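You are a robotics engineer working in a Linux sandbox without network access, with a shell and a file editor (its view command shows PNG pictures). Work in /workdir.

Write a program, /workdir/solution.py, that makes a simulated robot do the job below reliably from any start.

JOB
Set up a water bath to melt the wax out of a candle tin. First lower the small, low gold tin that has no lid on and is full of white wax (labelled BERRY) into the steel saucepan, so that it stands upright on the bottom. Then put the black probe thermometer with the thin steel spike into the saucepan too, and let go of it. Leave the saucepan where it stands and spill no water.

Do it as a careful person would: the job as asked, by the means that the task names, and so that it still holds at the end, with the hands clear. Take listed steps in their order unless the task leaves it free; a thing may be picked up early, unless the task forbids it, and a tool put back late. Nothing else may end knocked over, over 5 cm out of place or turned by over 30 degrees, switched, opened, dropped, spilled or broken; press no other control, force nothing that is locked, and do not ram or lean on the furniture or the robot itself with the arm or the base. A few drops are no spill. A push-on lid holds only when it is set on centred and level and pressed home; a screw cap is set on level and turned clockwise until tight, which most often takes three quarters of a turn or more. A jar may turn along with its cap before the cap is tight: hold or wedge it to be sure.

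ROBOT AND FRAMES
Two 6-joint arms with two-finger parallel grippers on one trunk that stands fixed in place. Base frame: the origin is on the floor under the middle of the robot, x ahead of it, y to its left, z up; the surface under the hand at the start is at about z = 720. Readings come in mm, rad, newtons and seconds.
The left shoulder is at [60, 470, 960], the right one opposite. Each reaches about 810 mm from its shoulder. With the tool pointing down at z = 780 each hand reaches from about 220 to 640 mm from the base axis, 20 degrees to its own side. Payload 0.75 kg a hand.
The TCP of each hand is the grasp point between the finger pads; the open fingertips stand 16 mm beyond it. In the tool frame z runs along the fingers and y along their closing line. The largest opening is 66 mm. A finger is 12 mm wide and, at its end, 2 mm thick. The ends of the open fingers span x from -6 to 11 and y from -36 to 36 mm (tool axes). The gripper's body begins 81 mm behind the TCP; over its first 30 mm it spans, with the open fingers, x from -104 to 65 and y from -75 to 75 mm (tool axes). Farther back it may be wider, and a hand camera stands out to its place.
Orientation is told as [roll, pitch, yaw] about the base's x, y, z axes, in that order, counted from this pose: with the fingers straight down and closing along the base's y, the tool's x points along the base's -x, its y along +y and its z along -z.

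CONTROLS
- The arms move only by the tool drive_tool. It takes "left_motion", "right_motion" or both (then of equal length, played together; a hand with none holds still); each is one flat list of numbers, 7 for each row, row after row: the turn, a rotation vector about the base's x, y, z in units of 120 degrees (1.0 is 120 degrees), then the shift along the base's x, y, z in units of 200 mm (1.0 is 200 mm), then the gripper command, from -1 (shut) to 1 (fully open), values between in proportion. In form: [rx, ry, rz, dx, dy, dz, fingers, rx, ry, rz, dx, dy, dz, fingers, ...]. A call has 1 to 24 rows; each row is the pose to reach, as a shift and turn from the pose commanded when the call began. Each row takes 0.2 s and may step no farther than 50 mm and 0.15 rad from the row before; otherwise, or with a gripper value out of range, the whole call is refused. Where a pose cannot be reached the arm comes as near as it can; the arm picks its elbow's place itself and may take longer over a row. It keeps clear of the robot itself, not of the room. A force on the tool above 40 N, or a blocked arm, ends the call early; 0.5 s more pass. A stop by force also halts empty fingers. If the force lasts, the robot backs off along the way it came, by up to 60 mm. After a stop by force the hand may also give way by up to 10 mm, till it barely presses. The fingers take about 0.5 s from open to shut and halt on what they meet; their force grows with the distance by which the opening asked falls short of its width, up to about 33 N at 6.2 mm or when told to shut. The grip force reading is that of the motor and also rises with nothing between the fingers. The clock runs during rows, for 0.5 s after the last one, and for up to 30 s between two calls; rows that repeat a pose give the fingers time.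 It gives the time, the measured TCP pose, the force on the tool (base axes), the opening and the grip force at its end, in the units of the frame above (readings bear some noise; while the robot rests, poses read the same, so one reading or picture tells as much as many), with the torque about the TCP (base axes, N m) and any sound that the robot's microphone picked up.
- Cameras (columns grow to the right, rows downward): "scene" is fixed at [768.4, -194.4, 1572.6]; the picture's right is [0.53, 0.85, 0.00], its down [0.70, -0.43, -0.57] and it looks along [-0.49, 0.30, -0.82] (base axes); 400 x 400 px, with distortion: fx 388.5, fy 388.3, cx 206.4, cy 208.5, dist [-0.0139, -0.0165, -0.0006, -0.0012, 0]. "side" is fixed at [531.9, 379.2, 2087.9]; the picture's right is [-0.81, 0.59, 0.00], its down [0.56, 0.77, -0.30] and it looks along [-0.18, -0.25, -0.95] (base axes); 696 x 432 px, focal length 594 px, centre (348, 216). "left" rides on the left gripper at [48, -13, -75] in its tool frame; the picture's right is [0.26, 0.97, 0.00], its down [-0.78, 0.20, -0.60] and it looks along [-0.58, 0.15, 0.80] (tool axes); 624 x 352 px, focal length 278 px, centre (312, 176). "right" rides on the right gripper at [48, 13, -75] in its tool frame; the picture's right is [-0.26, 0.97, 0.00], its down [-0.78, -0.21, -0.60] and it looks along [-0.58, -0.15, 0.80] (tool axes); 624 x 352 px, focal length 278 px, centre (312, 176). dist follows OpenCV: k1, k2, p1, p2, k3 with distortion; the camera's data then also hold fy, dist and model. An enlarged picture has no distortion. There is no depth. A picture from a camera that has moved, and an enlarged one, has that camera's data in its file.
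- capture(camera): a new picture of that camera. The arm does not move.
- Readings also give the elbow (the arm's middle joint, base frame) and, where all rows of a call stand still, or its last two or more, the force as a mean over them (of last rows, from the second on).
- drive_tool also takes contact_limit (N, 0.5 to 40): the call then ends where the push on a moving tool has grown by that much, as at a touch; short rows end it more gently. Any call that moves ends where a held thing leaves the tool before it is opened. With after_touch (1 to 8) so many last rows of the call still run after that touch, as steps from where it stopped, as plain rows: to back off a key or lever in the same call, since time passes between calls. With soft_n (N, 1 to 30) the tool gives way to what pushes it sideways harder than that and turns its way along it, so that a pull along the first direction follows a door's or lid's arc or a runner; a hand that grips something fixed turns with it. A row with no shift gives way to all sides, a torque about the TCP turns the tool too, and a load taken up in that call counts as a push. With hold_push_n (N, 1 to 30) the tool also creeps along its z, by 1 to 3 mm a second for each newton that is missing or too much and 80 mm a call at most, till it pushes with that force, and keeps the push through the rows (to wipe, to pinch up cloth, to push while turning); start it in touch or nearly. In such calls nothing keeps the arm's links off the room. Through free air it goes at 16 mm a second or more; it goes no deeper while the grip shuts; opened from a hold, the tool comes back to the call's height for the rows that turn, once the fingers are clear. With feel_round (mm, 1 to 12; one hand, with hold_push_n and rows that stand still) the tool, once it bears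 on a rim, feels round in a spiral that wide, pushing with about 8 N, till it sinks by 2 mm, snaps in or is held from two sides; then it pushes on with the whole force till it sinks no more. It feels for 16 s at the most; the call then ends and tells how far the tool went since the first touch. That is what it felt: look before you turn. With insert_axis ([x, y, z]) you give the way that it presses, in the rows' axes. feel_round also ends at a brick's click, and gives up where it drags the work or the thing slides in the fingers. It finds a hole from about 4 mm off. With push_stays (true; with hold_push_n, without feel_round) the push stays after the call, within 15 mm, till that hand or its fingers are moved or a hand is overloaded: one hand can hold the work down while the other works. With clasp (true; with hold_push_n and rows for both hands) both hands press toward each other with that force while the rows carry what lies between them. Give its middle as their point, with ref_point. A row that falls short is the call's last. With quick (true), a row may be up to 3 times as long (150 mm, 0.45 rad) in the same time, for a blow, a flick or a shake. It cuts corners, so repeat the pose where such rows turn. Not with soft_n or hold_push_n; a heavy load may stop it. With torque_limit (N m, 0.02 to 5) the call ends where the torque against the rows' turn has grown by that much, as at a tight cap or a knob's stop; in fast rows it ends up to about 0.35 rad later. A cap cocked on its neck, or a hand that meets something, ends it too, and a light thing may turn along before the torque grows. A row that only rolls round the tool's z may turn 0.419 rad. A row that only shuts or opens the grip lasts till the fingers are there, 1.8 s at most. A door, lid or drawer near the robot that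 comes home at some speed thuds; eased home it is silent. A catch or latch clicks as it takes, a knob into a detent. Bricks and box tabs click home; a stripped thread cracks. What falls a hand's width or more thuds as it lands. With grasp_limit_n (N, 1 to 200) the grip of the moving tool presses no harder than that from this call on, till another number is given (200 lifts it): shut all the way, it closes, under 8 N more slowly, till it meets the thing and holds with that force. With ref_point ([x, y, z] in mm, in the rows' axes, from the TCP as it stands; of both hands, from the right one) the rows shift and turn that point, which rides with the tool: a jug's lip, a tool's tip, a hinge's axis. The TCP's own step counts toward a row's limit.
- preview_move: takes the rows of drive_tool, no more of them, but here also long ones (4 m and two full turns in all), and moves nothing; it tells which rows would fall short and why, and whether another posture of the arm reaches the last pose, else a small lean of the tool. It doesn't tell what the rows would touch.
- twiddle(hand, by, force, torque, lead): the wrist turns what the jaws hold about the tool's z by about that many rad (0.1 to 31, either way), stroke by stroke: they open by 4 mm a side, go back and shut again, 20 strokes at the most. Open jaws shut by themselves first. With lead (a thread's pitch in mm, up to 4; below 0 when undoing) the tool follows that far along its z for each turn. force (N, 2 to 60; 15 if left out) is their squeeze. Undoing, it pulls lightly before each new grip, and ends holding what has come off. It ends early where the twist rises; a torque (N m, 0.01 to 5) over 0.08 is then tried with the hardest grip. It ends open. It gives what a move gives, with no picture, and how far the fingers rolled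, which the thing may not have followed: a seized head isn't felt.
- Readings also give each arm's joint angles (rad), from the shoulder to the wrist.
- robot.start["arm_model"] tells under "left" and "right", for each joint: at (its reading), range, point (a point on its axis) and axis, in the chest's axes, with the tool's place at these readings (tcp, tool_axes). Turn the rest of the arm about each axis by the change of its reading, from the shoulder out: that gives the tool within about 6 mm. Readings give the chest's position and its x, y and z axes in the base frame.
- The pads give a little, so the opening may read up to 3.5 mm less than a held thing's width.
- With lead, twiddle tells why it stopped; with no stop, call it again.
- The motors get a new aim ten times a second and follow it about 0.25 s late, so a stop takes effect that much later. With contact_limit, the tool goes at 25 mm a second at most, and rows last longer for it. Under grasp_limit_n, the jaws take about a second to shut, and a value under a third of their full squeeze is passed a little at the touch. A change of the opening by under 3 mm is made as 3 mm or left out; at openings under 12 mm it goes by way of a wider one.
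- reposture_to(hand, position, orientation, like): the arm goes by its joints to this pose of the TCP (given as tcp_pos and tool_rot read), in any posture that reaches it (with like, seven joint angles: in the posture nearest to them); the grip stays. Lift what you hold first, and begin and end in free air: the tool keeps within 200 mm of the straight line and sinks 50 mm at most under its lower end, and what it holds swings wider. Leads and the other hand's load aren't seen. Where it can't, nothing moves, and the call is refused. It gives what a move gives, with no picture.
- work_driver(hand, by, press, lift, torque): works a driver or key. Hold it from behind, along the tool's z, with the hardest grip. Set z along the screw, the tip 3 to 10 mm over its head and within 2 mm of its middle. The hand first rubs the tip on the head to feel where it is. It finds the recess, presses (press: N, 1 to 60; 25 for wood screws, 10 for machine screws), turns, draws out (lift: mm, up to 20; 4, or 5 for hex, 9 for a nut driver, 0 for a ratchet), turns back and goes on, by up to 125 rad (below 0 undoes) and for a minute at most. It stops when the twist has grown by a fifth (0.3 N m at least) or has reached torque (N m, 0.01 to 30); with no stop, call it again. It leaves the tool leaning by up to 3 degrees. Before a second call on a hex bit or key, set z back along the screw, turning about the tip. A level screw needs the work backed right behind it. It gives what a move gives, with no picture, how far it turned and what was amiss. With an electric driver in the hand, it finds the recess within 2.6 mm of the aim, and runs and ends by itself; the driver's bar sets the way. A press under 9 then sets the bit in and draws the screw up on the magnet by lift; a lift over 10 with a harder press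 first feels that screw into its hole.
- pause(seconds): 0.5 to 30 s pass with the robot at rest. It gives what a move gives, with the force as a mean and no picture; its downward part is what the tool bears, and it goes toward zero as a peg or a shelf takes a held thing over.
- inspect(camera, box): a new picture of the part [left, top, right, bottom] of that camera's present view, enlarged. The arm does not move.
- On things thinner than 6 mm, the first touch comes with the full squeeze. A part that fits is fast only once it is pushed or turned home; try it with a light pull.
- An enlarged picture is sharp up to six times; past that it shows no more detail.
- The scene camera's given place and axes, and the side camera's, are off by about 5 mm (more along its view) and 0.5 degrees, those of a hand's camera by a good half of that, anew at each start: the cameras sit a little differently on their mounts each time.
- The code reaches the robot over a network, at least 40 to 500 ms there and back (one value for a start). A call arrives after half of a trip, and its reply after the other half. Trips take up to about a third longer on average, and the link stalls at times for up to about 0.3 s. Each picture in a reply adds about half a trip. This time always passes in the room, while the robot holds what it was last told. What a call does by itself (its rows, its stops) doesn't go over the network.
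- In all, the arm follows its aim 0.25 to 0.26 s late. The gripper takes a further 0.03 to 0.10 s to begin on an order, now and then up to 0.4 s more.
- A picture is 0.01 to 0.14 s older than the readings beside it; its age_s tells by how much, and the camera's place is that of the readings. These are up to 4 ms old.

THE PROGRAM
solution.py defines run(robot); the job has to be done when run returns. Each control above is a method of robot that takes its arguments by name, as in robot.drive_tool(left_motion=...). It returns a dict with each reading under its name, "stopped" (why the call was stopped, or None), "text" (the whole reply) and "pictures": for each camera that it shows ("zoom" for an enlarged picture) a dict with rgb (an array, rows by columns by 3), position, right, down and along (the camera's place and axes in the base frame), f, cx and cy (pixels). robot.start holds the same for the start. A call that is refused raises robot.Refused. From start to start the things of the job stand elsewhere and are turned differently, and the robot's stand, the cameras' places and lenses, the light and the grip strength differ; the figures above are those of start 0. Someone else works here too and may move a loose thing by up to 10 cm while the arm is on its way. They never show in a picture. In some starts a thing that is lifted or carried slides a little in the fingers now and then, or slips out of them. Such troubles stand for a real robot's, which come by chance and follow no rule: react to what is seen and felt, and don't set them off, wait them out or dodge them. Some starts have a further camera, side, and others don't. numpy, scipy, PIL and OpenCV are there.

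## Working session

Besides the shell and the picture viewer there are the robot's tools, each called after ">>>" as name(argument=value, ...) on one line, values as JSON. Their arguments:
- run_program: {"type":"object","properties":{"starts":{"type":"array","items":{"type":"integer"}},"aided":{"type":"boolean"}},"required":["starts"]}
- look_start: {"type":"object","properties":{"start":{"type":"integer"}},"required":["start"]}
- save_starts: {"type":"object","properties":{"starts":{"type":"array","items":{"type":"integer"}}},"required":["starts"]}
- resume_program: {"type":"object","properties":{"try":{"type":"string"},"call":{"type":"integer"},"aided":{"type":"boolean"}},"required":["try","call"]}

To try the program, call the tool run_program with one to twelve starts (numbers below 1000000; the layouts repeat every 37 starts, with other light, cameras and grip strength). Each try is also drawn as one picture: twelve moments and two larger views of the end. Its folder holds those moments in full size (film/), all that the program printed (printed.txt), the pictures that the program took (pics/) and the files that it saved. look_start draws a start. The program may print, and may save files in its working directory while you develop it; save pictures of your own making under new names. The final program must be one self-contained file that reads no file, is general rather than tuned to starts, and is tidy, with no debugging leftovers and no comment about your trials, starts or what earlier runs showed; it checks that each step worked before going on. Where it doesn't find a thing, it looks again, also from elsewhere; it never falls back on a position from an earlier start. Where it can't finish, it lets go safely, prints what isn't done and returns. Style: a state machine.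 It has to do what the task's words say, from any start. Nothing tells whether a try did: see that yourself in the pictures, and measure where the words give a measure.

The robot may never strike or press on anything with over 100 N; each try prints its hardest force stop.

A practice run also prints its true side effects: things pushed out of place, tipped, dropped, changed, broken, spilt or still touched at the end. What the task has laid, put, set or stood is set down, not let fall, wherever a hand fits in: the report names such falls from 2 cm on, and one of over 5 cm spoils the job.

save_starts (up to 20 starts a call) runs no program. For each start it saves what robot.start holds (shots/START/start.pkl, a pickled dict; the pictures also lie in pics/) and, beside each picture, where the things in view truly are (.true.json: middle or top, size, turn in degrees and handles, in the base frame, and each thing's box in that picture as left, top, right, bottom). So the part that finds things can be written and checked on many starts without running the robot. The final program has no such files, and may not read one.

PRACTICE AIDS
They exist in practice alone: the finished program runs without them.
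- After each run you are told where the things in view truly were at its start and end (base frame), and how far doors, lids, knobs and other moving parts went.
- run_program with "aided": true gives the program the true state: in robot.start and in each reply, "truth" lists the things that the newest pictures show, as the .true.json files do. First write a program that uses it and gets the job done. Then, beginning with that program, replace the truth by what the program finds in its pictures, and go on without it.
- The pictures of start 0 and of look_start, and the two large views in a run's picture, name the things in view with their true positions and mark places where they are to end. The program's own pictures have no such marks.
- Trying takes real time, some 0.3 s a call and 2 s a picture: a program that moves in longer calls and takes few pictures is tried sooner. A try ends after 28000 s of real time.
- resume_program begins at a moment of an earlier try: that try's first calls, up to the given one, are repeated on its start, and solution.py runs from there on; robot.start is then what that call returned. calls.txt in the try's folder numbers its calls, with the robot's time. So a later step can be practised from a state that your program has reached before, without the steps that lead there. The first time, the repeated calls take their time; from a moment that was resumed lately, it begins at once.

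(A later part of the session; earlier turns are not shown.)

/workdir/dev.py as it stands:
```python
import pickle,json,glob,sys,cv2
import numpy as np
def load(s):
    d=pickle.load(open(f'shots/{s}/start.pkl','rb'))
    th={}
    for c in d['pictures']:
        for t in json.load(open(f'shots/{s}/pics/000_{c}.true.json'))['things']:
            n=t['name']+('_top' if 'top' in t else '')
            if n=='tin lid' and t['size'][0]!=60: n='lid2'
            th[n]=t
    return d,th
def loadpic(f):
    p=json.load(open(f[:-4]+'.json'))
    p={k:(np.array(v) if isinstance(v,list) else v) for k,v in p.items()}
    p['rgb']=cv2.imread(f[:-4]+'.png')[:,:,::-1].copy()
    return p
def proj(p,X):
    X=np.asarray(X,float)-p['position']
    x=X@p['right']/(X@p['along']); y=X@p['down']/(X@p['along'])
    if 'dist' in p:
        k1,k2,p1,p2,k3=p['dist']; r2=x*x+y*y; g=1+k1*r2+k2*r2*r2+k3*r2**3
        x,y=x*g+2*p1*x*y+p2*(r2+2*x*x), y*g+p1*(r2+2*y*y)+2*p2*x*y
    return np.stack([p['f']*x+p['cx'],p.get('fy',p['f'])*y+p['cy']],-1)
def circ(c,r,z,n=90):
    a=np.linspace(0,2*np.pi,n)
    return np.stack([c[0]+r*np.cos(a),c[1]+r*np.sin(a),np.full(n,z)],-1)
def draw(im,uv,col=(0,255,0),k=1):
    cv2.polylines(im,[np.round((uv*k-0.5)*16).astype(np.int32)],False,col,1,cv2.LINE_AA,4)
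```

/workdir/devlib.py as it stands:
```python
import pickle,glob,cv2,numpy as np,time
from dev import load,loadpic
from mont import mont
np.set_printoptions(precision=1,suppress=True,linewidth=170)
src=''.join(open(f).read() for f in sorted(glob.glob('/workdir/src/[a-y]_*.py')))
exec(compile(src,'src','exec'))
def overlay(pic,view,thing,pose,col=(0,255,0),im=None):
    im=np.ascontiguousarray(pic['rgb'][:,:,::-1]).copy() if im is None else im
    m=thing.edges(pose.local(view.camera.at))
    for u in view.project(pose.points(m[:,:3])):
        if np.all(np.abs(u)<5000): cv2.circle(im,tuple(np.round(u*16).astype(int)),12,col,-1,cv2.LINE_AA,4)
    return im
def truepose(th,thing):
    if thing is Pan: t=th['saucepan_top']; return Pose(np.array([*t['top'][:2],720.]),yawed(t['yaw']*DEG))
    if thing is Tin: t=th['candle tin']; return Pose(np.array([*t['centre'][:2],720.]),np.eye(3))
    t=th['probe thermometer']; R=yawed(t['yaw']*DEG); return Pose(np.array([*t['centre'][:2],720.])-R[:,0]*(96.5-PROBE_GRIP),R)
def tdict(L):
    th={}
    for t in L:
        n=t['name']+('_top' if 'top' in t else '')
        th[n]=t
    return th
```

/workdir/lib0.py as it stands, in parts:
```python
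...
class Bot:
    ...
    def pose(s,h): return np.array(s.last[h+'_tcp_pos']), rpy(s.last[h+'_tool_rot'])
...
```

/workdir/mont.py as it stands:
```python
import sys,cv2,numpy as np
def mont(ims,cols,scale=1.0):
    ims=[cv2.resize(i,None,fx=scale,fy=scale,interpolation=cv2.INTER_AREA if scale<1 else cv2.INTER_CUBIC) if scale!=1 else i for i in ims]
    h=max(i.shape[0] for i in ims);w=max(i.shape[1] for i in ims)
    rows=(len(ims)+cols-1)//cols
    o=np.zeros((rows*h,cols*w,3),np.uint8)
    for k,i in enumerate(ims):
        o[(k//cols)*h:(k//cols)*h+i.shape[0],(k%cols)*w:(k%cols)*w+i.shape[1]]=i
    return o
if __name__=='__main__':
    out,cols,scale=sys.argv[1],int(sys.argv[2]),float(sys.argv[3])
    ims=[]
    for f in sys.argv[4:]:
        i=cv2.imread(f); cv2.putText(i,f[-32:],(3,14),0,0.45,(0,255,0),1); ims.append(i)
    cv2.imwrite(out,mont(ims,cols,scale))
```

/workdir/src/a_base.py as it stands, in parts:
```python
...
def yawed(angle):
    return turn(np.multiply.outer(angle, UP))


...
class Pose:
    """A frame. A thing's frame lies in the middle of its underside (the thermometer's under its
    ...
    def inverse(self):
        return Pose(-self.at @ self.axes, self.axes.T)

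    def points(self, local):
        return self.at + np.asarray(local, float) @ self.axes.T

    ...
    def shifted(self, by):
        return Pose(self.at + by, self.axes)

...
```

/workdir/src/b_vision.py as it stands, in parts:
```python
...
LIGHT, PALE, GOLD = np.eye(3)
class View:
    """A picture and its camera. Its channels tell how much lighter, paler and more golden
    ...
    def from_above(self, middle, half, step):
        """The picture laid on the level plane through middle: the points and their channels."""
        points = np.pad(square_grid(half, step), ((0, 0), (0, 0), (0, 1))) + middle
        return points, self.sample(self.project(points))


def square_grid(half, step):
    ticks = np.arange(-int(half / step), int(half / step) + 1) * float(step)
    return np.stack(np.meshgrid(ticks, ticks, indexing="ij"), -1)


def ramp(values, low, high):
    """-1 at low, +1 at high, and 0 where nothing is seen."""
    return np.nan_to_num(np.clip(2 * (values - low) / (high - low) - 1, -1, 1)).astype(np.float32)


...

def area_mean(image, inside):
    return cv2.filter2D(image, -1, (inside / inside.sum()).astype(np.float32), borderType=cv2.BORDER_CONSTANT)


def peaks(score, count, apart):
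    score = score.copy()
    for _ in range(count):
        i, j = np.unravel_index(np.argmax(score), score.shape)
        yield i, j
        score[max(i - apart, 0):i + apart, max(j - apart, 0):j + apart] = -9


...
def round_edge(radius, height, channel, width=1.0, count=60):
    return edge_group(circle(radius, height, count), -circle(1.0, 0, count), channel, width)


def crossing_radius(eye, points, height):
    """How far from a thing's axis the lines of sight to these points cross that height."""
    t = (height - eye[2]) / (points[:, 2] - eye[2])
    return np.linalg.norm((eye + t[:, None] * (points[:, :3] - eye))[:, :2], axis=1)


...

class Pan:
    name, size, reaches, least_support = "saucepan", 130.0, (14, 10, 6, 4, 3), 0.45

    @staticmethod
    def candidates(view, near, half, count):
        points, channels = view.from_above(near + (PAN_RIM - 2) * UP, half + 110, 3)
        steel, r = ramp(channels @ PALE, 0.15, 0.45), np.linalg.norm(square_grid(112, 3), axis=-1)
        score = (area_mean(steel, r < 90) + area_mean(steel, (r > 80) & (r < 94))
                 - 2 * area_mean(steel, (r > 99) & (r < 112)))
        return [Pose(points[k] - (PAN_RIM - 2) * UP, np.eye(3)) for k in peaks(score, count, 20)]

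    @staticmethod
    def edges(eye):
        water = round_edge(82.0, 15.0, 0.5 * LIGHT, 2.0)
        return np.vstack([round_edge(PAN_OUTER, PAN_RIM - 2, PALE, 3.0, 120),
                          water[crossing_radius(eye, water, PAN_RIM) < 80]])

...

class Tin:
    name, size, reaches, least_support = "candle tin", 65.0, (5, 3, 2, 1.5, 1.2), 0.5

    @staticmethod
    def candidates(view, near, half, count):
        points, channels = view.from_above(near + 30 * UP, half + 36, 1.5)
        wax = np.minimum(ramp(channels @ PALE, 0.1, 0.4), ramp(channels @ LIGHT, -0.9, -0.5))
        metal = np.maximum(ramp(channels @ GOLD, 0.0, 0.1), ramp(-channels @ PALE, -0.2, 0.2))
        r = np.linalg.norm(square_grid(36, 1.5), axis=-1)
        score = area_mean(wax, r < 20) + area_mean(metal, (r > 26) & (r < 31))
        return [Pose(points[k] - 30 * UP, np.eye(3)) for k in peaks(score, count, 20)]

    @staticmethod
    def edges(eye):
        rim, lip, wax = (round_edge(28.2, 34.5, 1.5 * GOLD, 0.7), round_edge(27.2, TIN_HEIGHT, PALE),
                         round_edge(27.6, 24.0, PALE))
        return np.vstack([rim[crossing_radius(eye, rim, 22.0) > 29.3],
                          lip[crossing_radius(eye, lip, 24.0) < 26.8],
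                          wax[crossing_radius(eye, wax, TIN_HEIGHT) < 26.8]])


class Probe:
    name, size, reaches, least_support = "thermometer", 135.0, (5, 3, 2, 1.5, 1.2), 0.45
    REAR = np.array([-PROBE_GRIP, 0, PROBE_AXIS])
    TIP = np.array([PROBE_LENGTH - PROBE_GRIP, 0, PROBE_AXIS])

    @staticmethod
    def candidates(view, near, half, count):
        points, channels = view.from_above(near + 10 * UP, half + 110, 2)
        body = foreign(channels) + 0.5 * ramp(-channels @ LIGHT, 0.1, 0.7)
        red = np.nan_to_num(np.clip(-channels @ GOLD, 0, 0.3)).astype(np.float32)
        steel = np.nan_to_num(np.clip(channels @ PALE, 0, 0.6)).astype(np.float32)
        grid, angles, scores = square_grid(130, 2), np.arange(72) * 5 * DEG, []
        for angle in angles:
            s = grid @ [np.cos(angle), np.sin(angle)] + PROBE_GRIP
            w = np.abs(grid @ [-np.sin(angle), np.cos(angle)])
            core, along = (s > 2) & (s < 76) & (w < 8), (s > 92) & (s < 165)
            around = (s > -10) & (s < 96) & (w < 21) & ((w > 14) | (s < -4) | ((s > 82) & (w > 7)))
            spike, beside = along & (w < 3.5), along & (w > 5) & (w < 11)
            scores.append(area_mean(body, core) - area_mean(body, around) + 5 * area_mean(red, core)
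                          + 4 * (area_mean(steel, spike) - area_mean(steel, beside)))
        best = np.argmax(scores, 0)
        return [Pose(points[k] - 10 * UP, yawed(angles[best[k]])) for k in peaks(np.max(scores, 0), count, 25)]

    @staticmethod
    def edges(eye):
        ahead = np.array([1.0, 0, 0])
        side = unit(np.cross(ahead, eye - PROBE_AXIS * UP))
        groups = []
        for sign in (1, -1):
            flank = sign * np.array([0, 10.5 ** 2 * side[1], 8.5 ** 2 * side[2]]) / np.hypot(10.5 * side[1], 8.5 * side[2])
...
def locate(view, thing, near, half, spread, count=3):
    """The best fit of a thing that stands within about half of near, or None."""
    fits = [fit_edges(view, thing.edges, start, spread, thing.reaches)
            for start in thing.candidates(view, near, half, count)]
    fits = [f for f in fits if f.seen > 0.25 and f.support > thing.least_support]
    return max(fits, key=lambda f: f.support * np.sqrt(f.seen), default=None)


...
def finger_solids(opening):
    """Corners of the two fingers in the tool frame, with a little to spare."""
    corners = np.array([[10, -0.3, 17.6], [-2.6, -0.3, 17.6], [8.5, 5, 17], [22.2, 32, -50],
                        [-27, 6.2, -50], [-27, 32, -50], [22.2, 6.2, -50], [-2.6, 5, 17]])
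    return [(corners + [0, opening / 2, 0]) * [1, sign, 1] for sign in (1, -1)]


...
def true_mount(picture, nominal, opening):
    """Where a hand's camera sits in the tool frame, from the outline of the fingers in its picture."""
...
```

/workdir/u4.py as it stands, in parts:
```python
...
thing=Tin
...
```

```bash
cd /workdir && python3 - <<'EOF'
s=open('src/b_vision.py').read()
s=s.replace('''(round_edge(28.2, 34.5, 1.5 * GOLD, 0.7), round_edge(27.2, TIN_HEIGHT, PALE),
                         round_edge(27.6, 24.0, PALE))''','''(round_edge(28.65, TIN_HEIGHT, 1.5 * GOLD, 0.7), round_edge(27.65, TIN_HEIGHT, PALE),
                         round_edge(28.7, 21.8, PALE))''')
s=s.replace("rim[crossing_radius(eye, rim, 22.0) > 29.3]","rim[crossing_radius(eye, rim, 22.0) > 29.8]").replace("crossing_radius(eye, lip, 24.0) < 26.8","crossing_radius(eye, lip, 22.0) < 27.4").replace("crossing_radius(eye, wax, TIN_HEIGHT) < 26.8","crossing_radius(eye, wax, TIN_HEIGHT) < 27.2")
a=s.index("        points, channels = view.from_above(near + 10 * UP"); b=s.index("    @staticmethod\n    def edges(eye):\n        ahead")
s=s[:a]+'''        points, channels = view.from_above(near + 10 * UP, half + 110, 2)
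        body = ramp(channels @ PALE, 0.15, 0.45) + 0.3 * ramp(-channels @ LIGHT, 0.3, 0.9)
        red = np.nan_to_num(np.clip(-channels @ GOLD, 0, 0.3)).astype(np.float32)
        steel = np.nan_to_num(np.clip(channels @ PALE, 0, 0.6)).astype(np.float32)
        grid, angles, scores = square_grid(120, 2), np.arange(60) * 6 * DEG, []
        for angle in angles:
            s = grid @ [np.cos(angle), np.sin(angle)] + PROBE_GRIP
            w = np.abs(grid @ [-np.sin(angle), np.cos(angle)])
            core, along = (s > 1) & (s < 78) & (w < 8), (s > 90) & (s < 160)
            around = (s > -16) & (s < 96) & (w < 19) & ((w > 13) | (s < -3) | ((s > 81) & (w > 6)))
            scores.append(contrast(body, core, around) + 5 * contrast(red, core)
                          + 4 * contrast(steel, along & (w < 3.5), along & (w > 5) & (w < 11)))
        best = np.argmax(scores, 0)
        return [Pose(points[k] - 10 * UP, yawed(angles[best[k]])) for k in peaks(np.max(scores, 0), count, 25)]

    @staticmethod
    def variants(pose):
        """Its body is much alike from either end, and a small error in height slides it along."""
        turned = Pose(pose.points([80 - 2 * PROBE_GRIP, 0, 0]), pose.axes @ yawed(np.pi))
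        return [p.shifted(s * p.axes[:, 0]) for p in (pose, turned) for s in (0, -5, 5, -10, 10)]

'''+s[b:]
s=s.replace('''def area_mean(image, inside):
    return cv2.filter2D(image, -1, (inside / inside.sum()).astype(np.float32), borderType=cv2.BORDER_CONSTANT)
''','''def contrast(image, inside, outside=None):
    """For each place, the image's mean over one pattern less that over another."""
    kernel = inside / inside.sum() - (0 if outside is None else outside / outside.sum())
    return cv2.filter2D(image, -1, kernel.astype(np.float32), borderType=cv2.BORDER_CONSTANT)
''')
s=s.replace('''        score = (area_mean(steel, r < 90) + area_mean(steel, (r > 80) & (r < 94))
                 - 2 * area_mean(steel, (r > 99) & (r < 112)))''','''        around = (r > 99) & (r < 112)
        score = contrast(steel, r < 90, around) + contrast(steel, (r > 80) & (r < 94), around)''')
s=s.replace("area_mean(","contrast(")
s=s.replace('''class Pan:
''','''class Thing:
    """How a thing looks: rough places for it in a view, and the edges of its model as an eye sees them."""

    @staticmethod
    def variants(pose):
        return [pose]


class Pan(Thing):
''').replace("class Tin:","class Tin(Thing):").replace("class Probe:","class Probe(Thing):")
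s=s.replace("            for start in thing.candidates(view, near, half, count)]","            for rough in thing.candidates(view, near, half, count) for start in thing.variants(rough)]")
s=s.replace("key=lambda f: f.support * np.sqrt(f.seen)","key=lambda f: f.support + 0.3 * f.seen")
open('src/b_vision.py','w').write(s)
EOF
python3 u4.py; time python3 u2.py thermo
```

```text
0 [0.82, 0.79]
   [-8 -9  7][ 0.1 -0.7]0.82 [-4 -8  1][ 2.4 -1.1]0.83 [-1 -7 -2][3.3 0.4]0.93 [ 1 -6 -1][3.2 0.4]0.92 [-2 -7  0][ 3.2 -0.4]0.91 [-2 -7  0][ 1.9 -0.8]0.93 [-1 -6  1][4.  0.9]0.89
2 [0.84, 0.86]
   [-3  4  4][-1.8 -1.2]0.89 [-2  3  2][-0.8 -4.2]0.81 [-2  2  3][ 2.4 -2.1]0.89 NONE [-6  5  1][-1.  -1.6]0.97 NONE [-5  5 -1][ 1.6 -0.7]0.90
4 [0.87, 0.81]
   [ 2 12  7][-1.1 -2.3]0.95 [ 1 11  4][-4.1 -3.4]0.99 [ 0 11  3][-1.7 -2.2]0.89 [-1 10  1][-1.6 -2.8]0.91 [ 2 10  3][-0.7 -2.9]0.94 [1 9 2][-2.3 -1.4]0.97 [ 0 11  2][-0.7 -1.9]0.87
5 [0.99, 0.9]
   [4 4 2][-3.2  0. ]0.99 [3 5 0][-4.1 -1.7]0.96 [-1  6  0][-1.  -0.2]0.92 [0 5 0][-1.5  1.5]0.85 [1 5 3][-0.9  1.4]0.96 [ 2  4 -1][-7.5 -6.5]1.00 [1 6 1][-1.4  1.4]0.97
7 [0.89, 0.72]
   [-10  11   5][-1.4 -2.5]0.99 [-8  9  2][-3.7 -4.1]0.96 [-6  6  3][ 3.6 -3.2]0.87 [-5  5  0][ 2.2 -3.7]0.88 [-7  7  1][ 1.6 -3.2]0.90 [-6  7  2][ 1.  -3.3]0.99 [-7  7  2][ 3.5 -1.8]0.84
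12 [0.73, 0.81]
   [12  1  0][-5.7 -0.4]1.00 [ 8  3 -1][-7.9 -1.6]0.96 [ 4  5 -1][-4.5  1.3]0.93 [ 1  6 -3][-4.1  1.5]0.89 [ 5  4 -2][-4.4  1.6]0.96 [ 6  2 -2][-5.   1.7]0.90 [4 5 0][-3.5  1.1]0.90
14 [0.8, 0.79]
   [ 9 -1  2][-3.5  1.7]0.96 [7 0 1][-5.   1.1]0.96 [ 3  1 -1][-1.9  1.4]0.90 [ 1  2 -3][-2.   1.2]0.89 [5 0 0][-2.1  1.8]0.94 [ 6 -1 -2][-3.6  1.6]0.99 [ 4  2 -2][-1.8  1. ]0.95
24 [0.76, 0.8]
   [-14   7   7][ 1.7 -4. ]0.99 [-10   5   5][-0.7 -5.6]0.91 [-6  2  3][ 3.7 -2.9]0.91 [-4  0  2][ 3.5 -3.4]0.91 [-8  3  3][ 3.  -3.9]0.89 [-7  4  4][ 4.3 -2.9]0.92 [-7  3  3][ 4.7 -2.8]0.91
-- 0
   scene:zoom:the [ 5.8  7.  -0. ] [-0. -0.] -0.4 0.86 1.00
   side:zoom:ther [-3.1 -0.6 -0. ] [0. 0.] -0.8 0.92 1.00
   right:thermo   [ -7.6  -8.8 -10. ] [0.9 1.9] -1.3 0.90 0.68
   right:thermo   [-1.7 -7.9 -9.3] [-0.3  0.5] -1.6 0.92 0.71
   right:thermo   [ 0.4 -7.7 -4.7] [1.3 2.1] -1.7 0.94 0.85
   right:thermo   [ 2.5 -6.1 -1.9] [1.1 0.6] -1.7 0.94 0.93
-- 2
   scene:zoom:the [ -0.2 -18.2   0. ] [-0. -0.] 0.5 0.77 1.00
   side:zoom:ther [-2.5 -1.3 -0. ] [-0.  0.] -0.3 0.89 1.00
   right:thermo   [-3.3  6.3 -0.3] [2.4 0.3] -2.3 0.91 0.56
   right:thermo   [-2.5  3.3 -0.3] [2.3 0.9] -2.7 0.83 0.68
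   right:thermo   [-0.9  2.5  0.4] [2.4 1.3] -2.9 0.88 0.68
   right:thermo   [-0.8  1.7  0.1] [1.8 1.8] -3.1 0.94 0.68
-- 4
   scene:zoom:the [-0.2  2.4 -0. ] [-0. -0.] -0.3 0.75 1.00
   side:zoom:ther [ 2.  -6.4 -0. ] [0. 0.] 0.1 0.91 1.00
   right:thermo   [ 7.8 10.7 -8.9] [ 5.2 -2.1] -4.9 0.93 0.84
   right:thermo   [ 4.8 10.9 -6.8] [ 4.8 -1.9] -4.6 0.93 1.00
   right:thermo   [ 3.  10.  -5.7] [ 3.4 -2.7] -4.5 0.93 1.00
   right:thermo   [-4.1 40.3  1.7] [ 0.  -4.8] -4.7 0.57 0.79
-- 5
   scene:zoom:the [ 5.6 -1.6  0. ] [-0.  0.] 0.6 0.78 1.00
   side:zoom:ther [-11.  -12.7  -0. ] [-0.  0.] 0.1 0.94 1.00
   right:thermo   [ 8.5  4.5 -5.6] [-0.7 -4.2] 1.3 0.93 0.75
   right:thermo   [ 6.   4.2 -4.1] [-0.1 -5.3] 1.4 0.93 0.88
   right:thermo   [ 3.   4.4 -2.2] [ 0.1 -3.5] 1.5 0.95 0.98
   right:thermo   [ 0.9  4.  -2.8] [-0.3 -2.1] 1.5 0.97 0.99
-- 7
   scene:zoom:the [ 6.7 -0.2 -0. ] [ 0. -0.] 0.1 0.90 1.00
   side:zoom:ther [ 2.3  2.7 -0. ] [ 0. -0.] 0.1 0.91 1.00
   right:thermo   [-5.4 12.7 -3.9] [ 2.4 -2.1] 1.3 0.93 0.68
   right:thermo   [-3.3 10.  -1.2] [ 3.4 -1.1] 0.5 0.93 0.81
   right:thermo   [-2.8  7.3 -1.1] [ 2.8 -0.2] 0.1 0.93 0.91
   right:thermo   [-2.7  5.9 -0.8] [2.6 0.1] 0.1 0.95 0.98
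-- 12
   scene:zoom:the [ -9.8 -11.    0. ] [-0.  0.] -0.2 0.80 1.00
   side:zoom:ther [-3.8 -1.9 -0. ] [-0. -0.] -0.1 0.92 1.00
   right:thermo   [167.6 126.8  16.1] [-0.2 -6.3] -5.3 0.62 0.68
   right:thermo   [ 3.7  4.8 -3.8] [-1.2 -6.1] 2.5 0.89 0.68
   right:thermo   [ 3.2  5.9 -2.6] [-1.4 -6.4] 2.5 0.90 0.62
   right:thermo   [-1.6  9.3 -1.1] [ 0.2 -8.4] 2.5 0.82 0.70
-- 14
   scene:zoom:the [-7.5  6.2  0. ] [0. 0.] -0.6 0.84 1.00
   side:zoom:ther [ 0.9  3.4 -0. ] [-0. -0.] -0.2 0.91 1.00
   right:thermo   [ 13.5  -3.6 -12.5] [ 2.2 -3.6] 0.8 0.93 0.75
   right:thermo   [ 8.3  0.2 -9.6] [ 2.3 -3.8] 1.6 0.90 0.99
   right:thermo   [ 5.7  1.6 -7.4] [ 0.8 -3.5] 1.9 0.96 1.00
   right:thermo   [ 3.3  2.8 -6.1] [ 0.  -3.3] 2.1 0.95 1.00
-- 24
   scene:zoom:the [-11.8  -6.2   0. ] [-0.  0.] 0.5 0.73 1.00
   side:zoom:ther [-1.9  0.9 -0. ] [ 0. -0.] 0.3 0.92 1.00
   right:thermo   [-11.7  13.7  -4.3] [4.5 2. ] -1.3 0.95 0.82
   right:thermo   [-6.1  7.6 -1.1] [6.8 2.3] -2.5 0.92 1.00
   right:thermo   [-5.4  5.5 -1.2] [6.5 2.3] -2.7 0.96 0.99
   right:thermo   [-3.1  3.1 -0.7] [6.8 1.6] -3.0 0.95 0.99
real	0m31.172s
user	0m31.241s
sys	0m0.128s
```

```bash
cd /workdir && cat > u7.py <<'EOF'
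from devlib import *
def toolpose(rd,h): return Pose(np.array(rd[h+'_tcp_pos']),Rotation.from_euler('xyz',rd[h+'_tool_rot']).as_matrix()@TOOL_DOWN)
def campose(p): return Pose(np.array(p['position']),np.array([p['right'],p['down'],p['along']]).T)
thing=Pan;ims=[]
for s in [0,2,4,5,7,12,14,24]:
    D=pickle.load(open(f'runs/005_start{s}/data.pkl','rb')); st=D['start']; _,th0=load(s); h='left'
    mount=true_mount(st['pictures'][h],toolpose(st,h).inverse()@campose(st['pictures'][h]),66)
    out=[];Z=[];k=0
    for t,p,rd,tr in D['pics']:
        T=truepose(th0,thing)
        if t.endswith('zoom:pan'):
            f=locate(View(p),thing,T.at,30,[15,15,.01,1e-4,1e-4,1e-4]); Z.append(f and float(round(f.support,2)))
        if t!='left:pan': continue
        k+=1
        if k not in(1,2,3,5,6,10,13,14): continue
        tool=toolpose(rd,h)
        v=View(p,tool@mount,[tool.points(x) for x in finger_solids(rd[h+'_opening'])])
        f=locate(v,thing,T.at,100,[15,15,10,.06,.06,1e-4],1)
        if f is None: out.append('NONE'); continue
        n=f.pose.axes[:,2]
        out.append('%s%s%.2f'%(np.round(f.pose.points([0,0,85])-T.at-[0,0,85]).astype(int),np.round(n[:2]/DEG,1),f.support))
        if k in (3,6) and s in(0,2,5,14,24,12): ims.append(overlay(p,v,Pan,f.pose)[:300,50:550])
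    print(s,Z);print('  ',' '.join(out))
cv2.imwrite('v/a.png',mont(ims,4,.8))
EOF
python3 u7.py
```

```text
0 [0.61, 0.85]
   [  0 -18   7][1.6 5.7]0.67 [ -1 -11   5][1.8 5.6]0.64 [ 0 -4  3][0.2 5.5]0.70 [  0 -19  -2][1.  3.8]0.71 [  0 -15  -5][1.2 3. ]0.79 [ -2 -15   2][-0.2  4.9]0.59 [  3 -24  -1][1.3 0.9]0.76 [ -1 -16   0][0.9 4.5]0.74
2 [0.7, 0.92]
   [-3  7  1][ 1.3 -1.2]0.92 [-3  5  1][ 1.6 -0.8]0.83 [-3  3  0][ 1.4 -0.6]0.79 [-2  7  2][0.9 1.6]0.86 [-2  6  2][0.4 1.1]0.80 [2 4 1][ 0.  -0.5]0.85 [ 0 10 -1][0.9 0.6]0.73 [-3  6  1][1.4 0.9]0.90
4 [0.53, 0.9]
   [-2 -2  4][0.9 0.9]0.87 [-1 -3  3][0.6 0.9]0.85 [-1 -3  3][0.4 1.2]0.83 [-2 -2  0][-0.   2.2]0.86 [ 0 -6  1][ 0.4 -0.2]0.77 [ 1 -4  0][-1.   1.3]0.68 [-1 -1 -1][-0.4  2.1]0.67 [-2 -3  1][0.1 2.2]0.92
5 [0.56, 0.76]
   [-12   6   0][5.1 1. ]0.90 [-7  9  0][4.7 1.6]0.80 [-3 12 -1][4.6 1.7]0.79 [-8  5  4][3.9 2.5]0.86 [-5  7  4][2.8 2.7]0.77 [-7  5  1][3.9 1. ]0.80 [-6  8 -1][5.3 1.4]0.82 [-9  8  1][4.  3.1]0.84
7 [0.82, 0.94]
   [3 0 4][-0.8 -0.4]0.91 [ 2 -2  4][-0.8 -0. ]0.87 [ 1 -3  3][-0.8  0.1]0.78 [2 0 0][-1.7  1.5]0.94 [0 0 0][-2.  2.]0.85 [ 3 -2  1][-2.1  0.5]0.73 [3 0 0][-1.   2.2]0.77 [ 3 -1  1][-1.3  1.1]0.92
12 [None, 0.94]
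   [  0 -15   7][0.2 4.3]0.91 [  1 -11   5][0.  4.1]0.85 [ 0 -5  5][-0.5  4. ]0.74 [  0 -12  -2][-1.6  5.9]0.82 [-1 -9 -2][-1.5  5.2]0.77 [  1 -14  -1][-1.  4.]0.65 [  1 -11   0][-1.1  6.7]0.82 [  0 -13   0][-0.8  4.6]0.87
14 [0.57, 0.68]
   [12 17 -1][-1.5 -4.1]0.85 [ 9 13 -2][-1.7 -3.4]0.81 [ 5  8 -2][-2.6 -3.6]0.70 [  1  22 -13][-1.2 -4.8]0.87 [ 7 14 -2][-3.3 -2.9]0.82 [ 6 11 -1][-2.7 -4.5]0.81 [ 9  9 -2][-3.3 -2.8]0.81 [11 12  0][-3.2 -3.2]0.85
24 [0.61, 0.75]
   [ 7 11  1][-1.  -2.9]0.89 [5 6 1][-1.9 -2.2]0.82 [3 3 0][-0.9 -1.5]0.84 [ 6  9 -1][-2.4 -0.9]0.86 [4 7 0][-3.  -0.8]0.75 [4 6 0][-1.8 -1.9]0.86 [ 8  6 -2][-0.4 -1.2]0.76 [7 8 0][-1.9 -0.8]0.86
```

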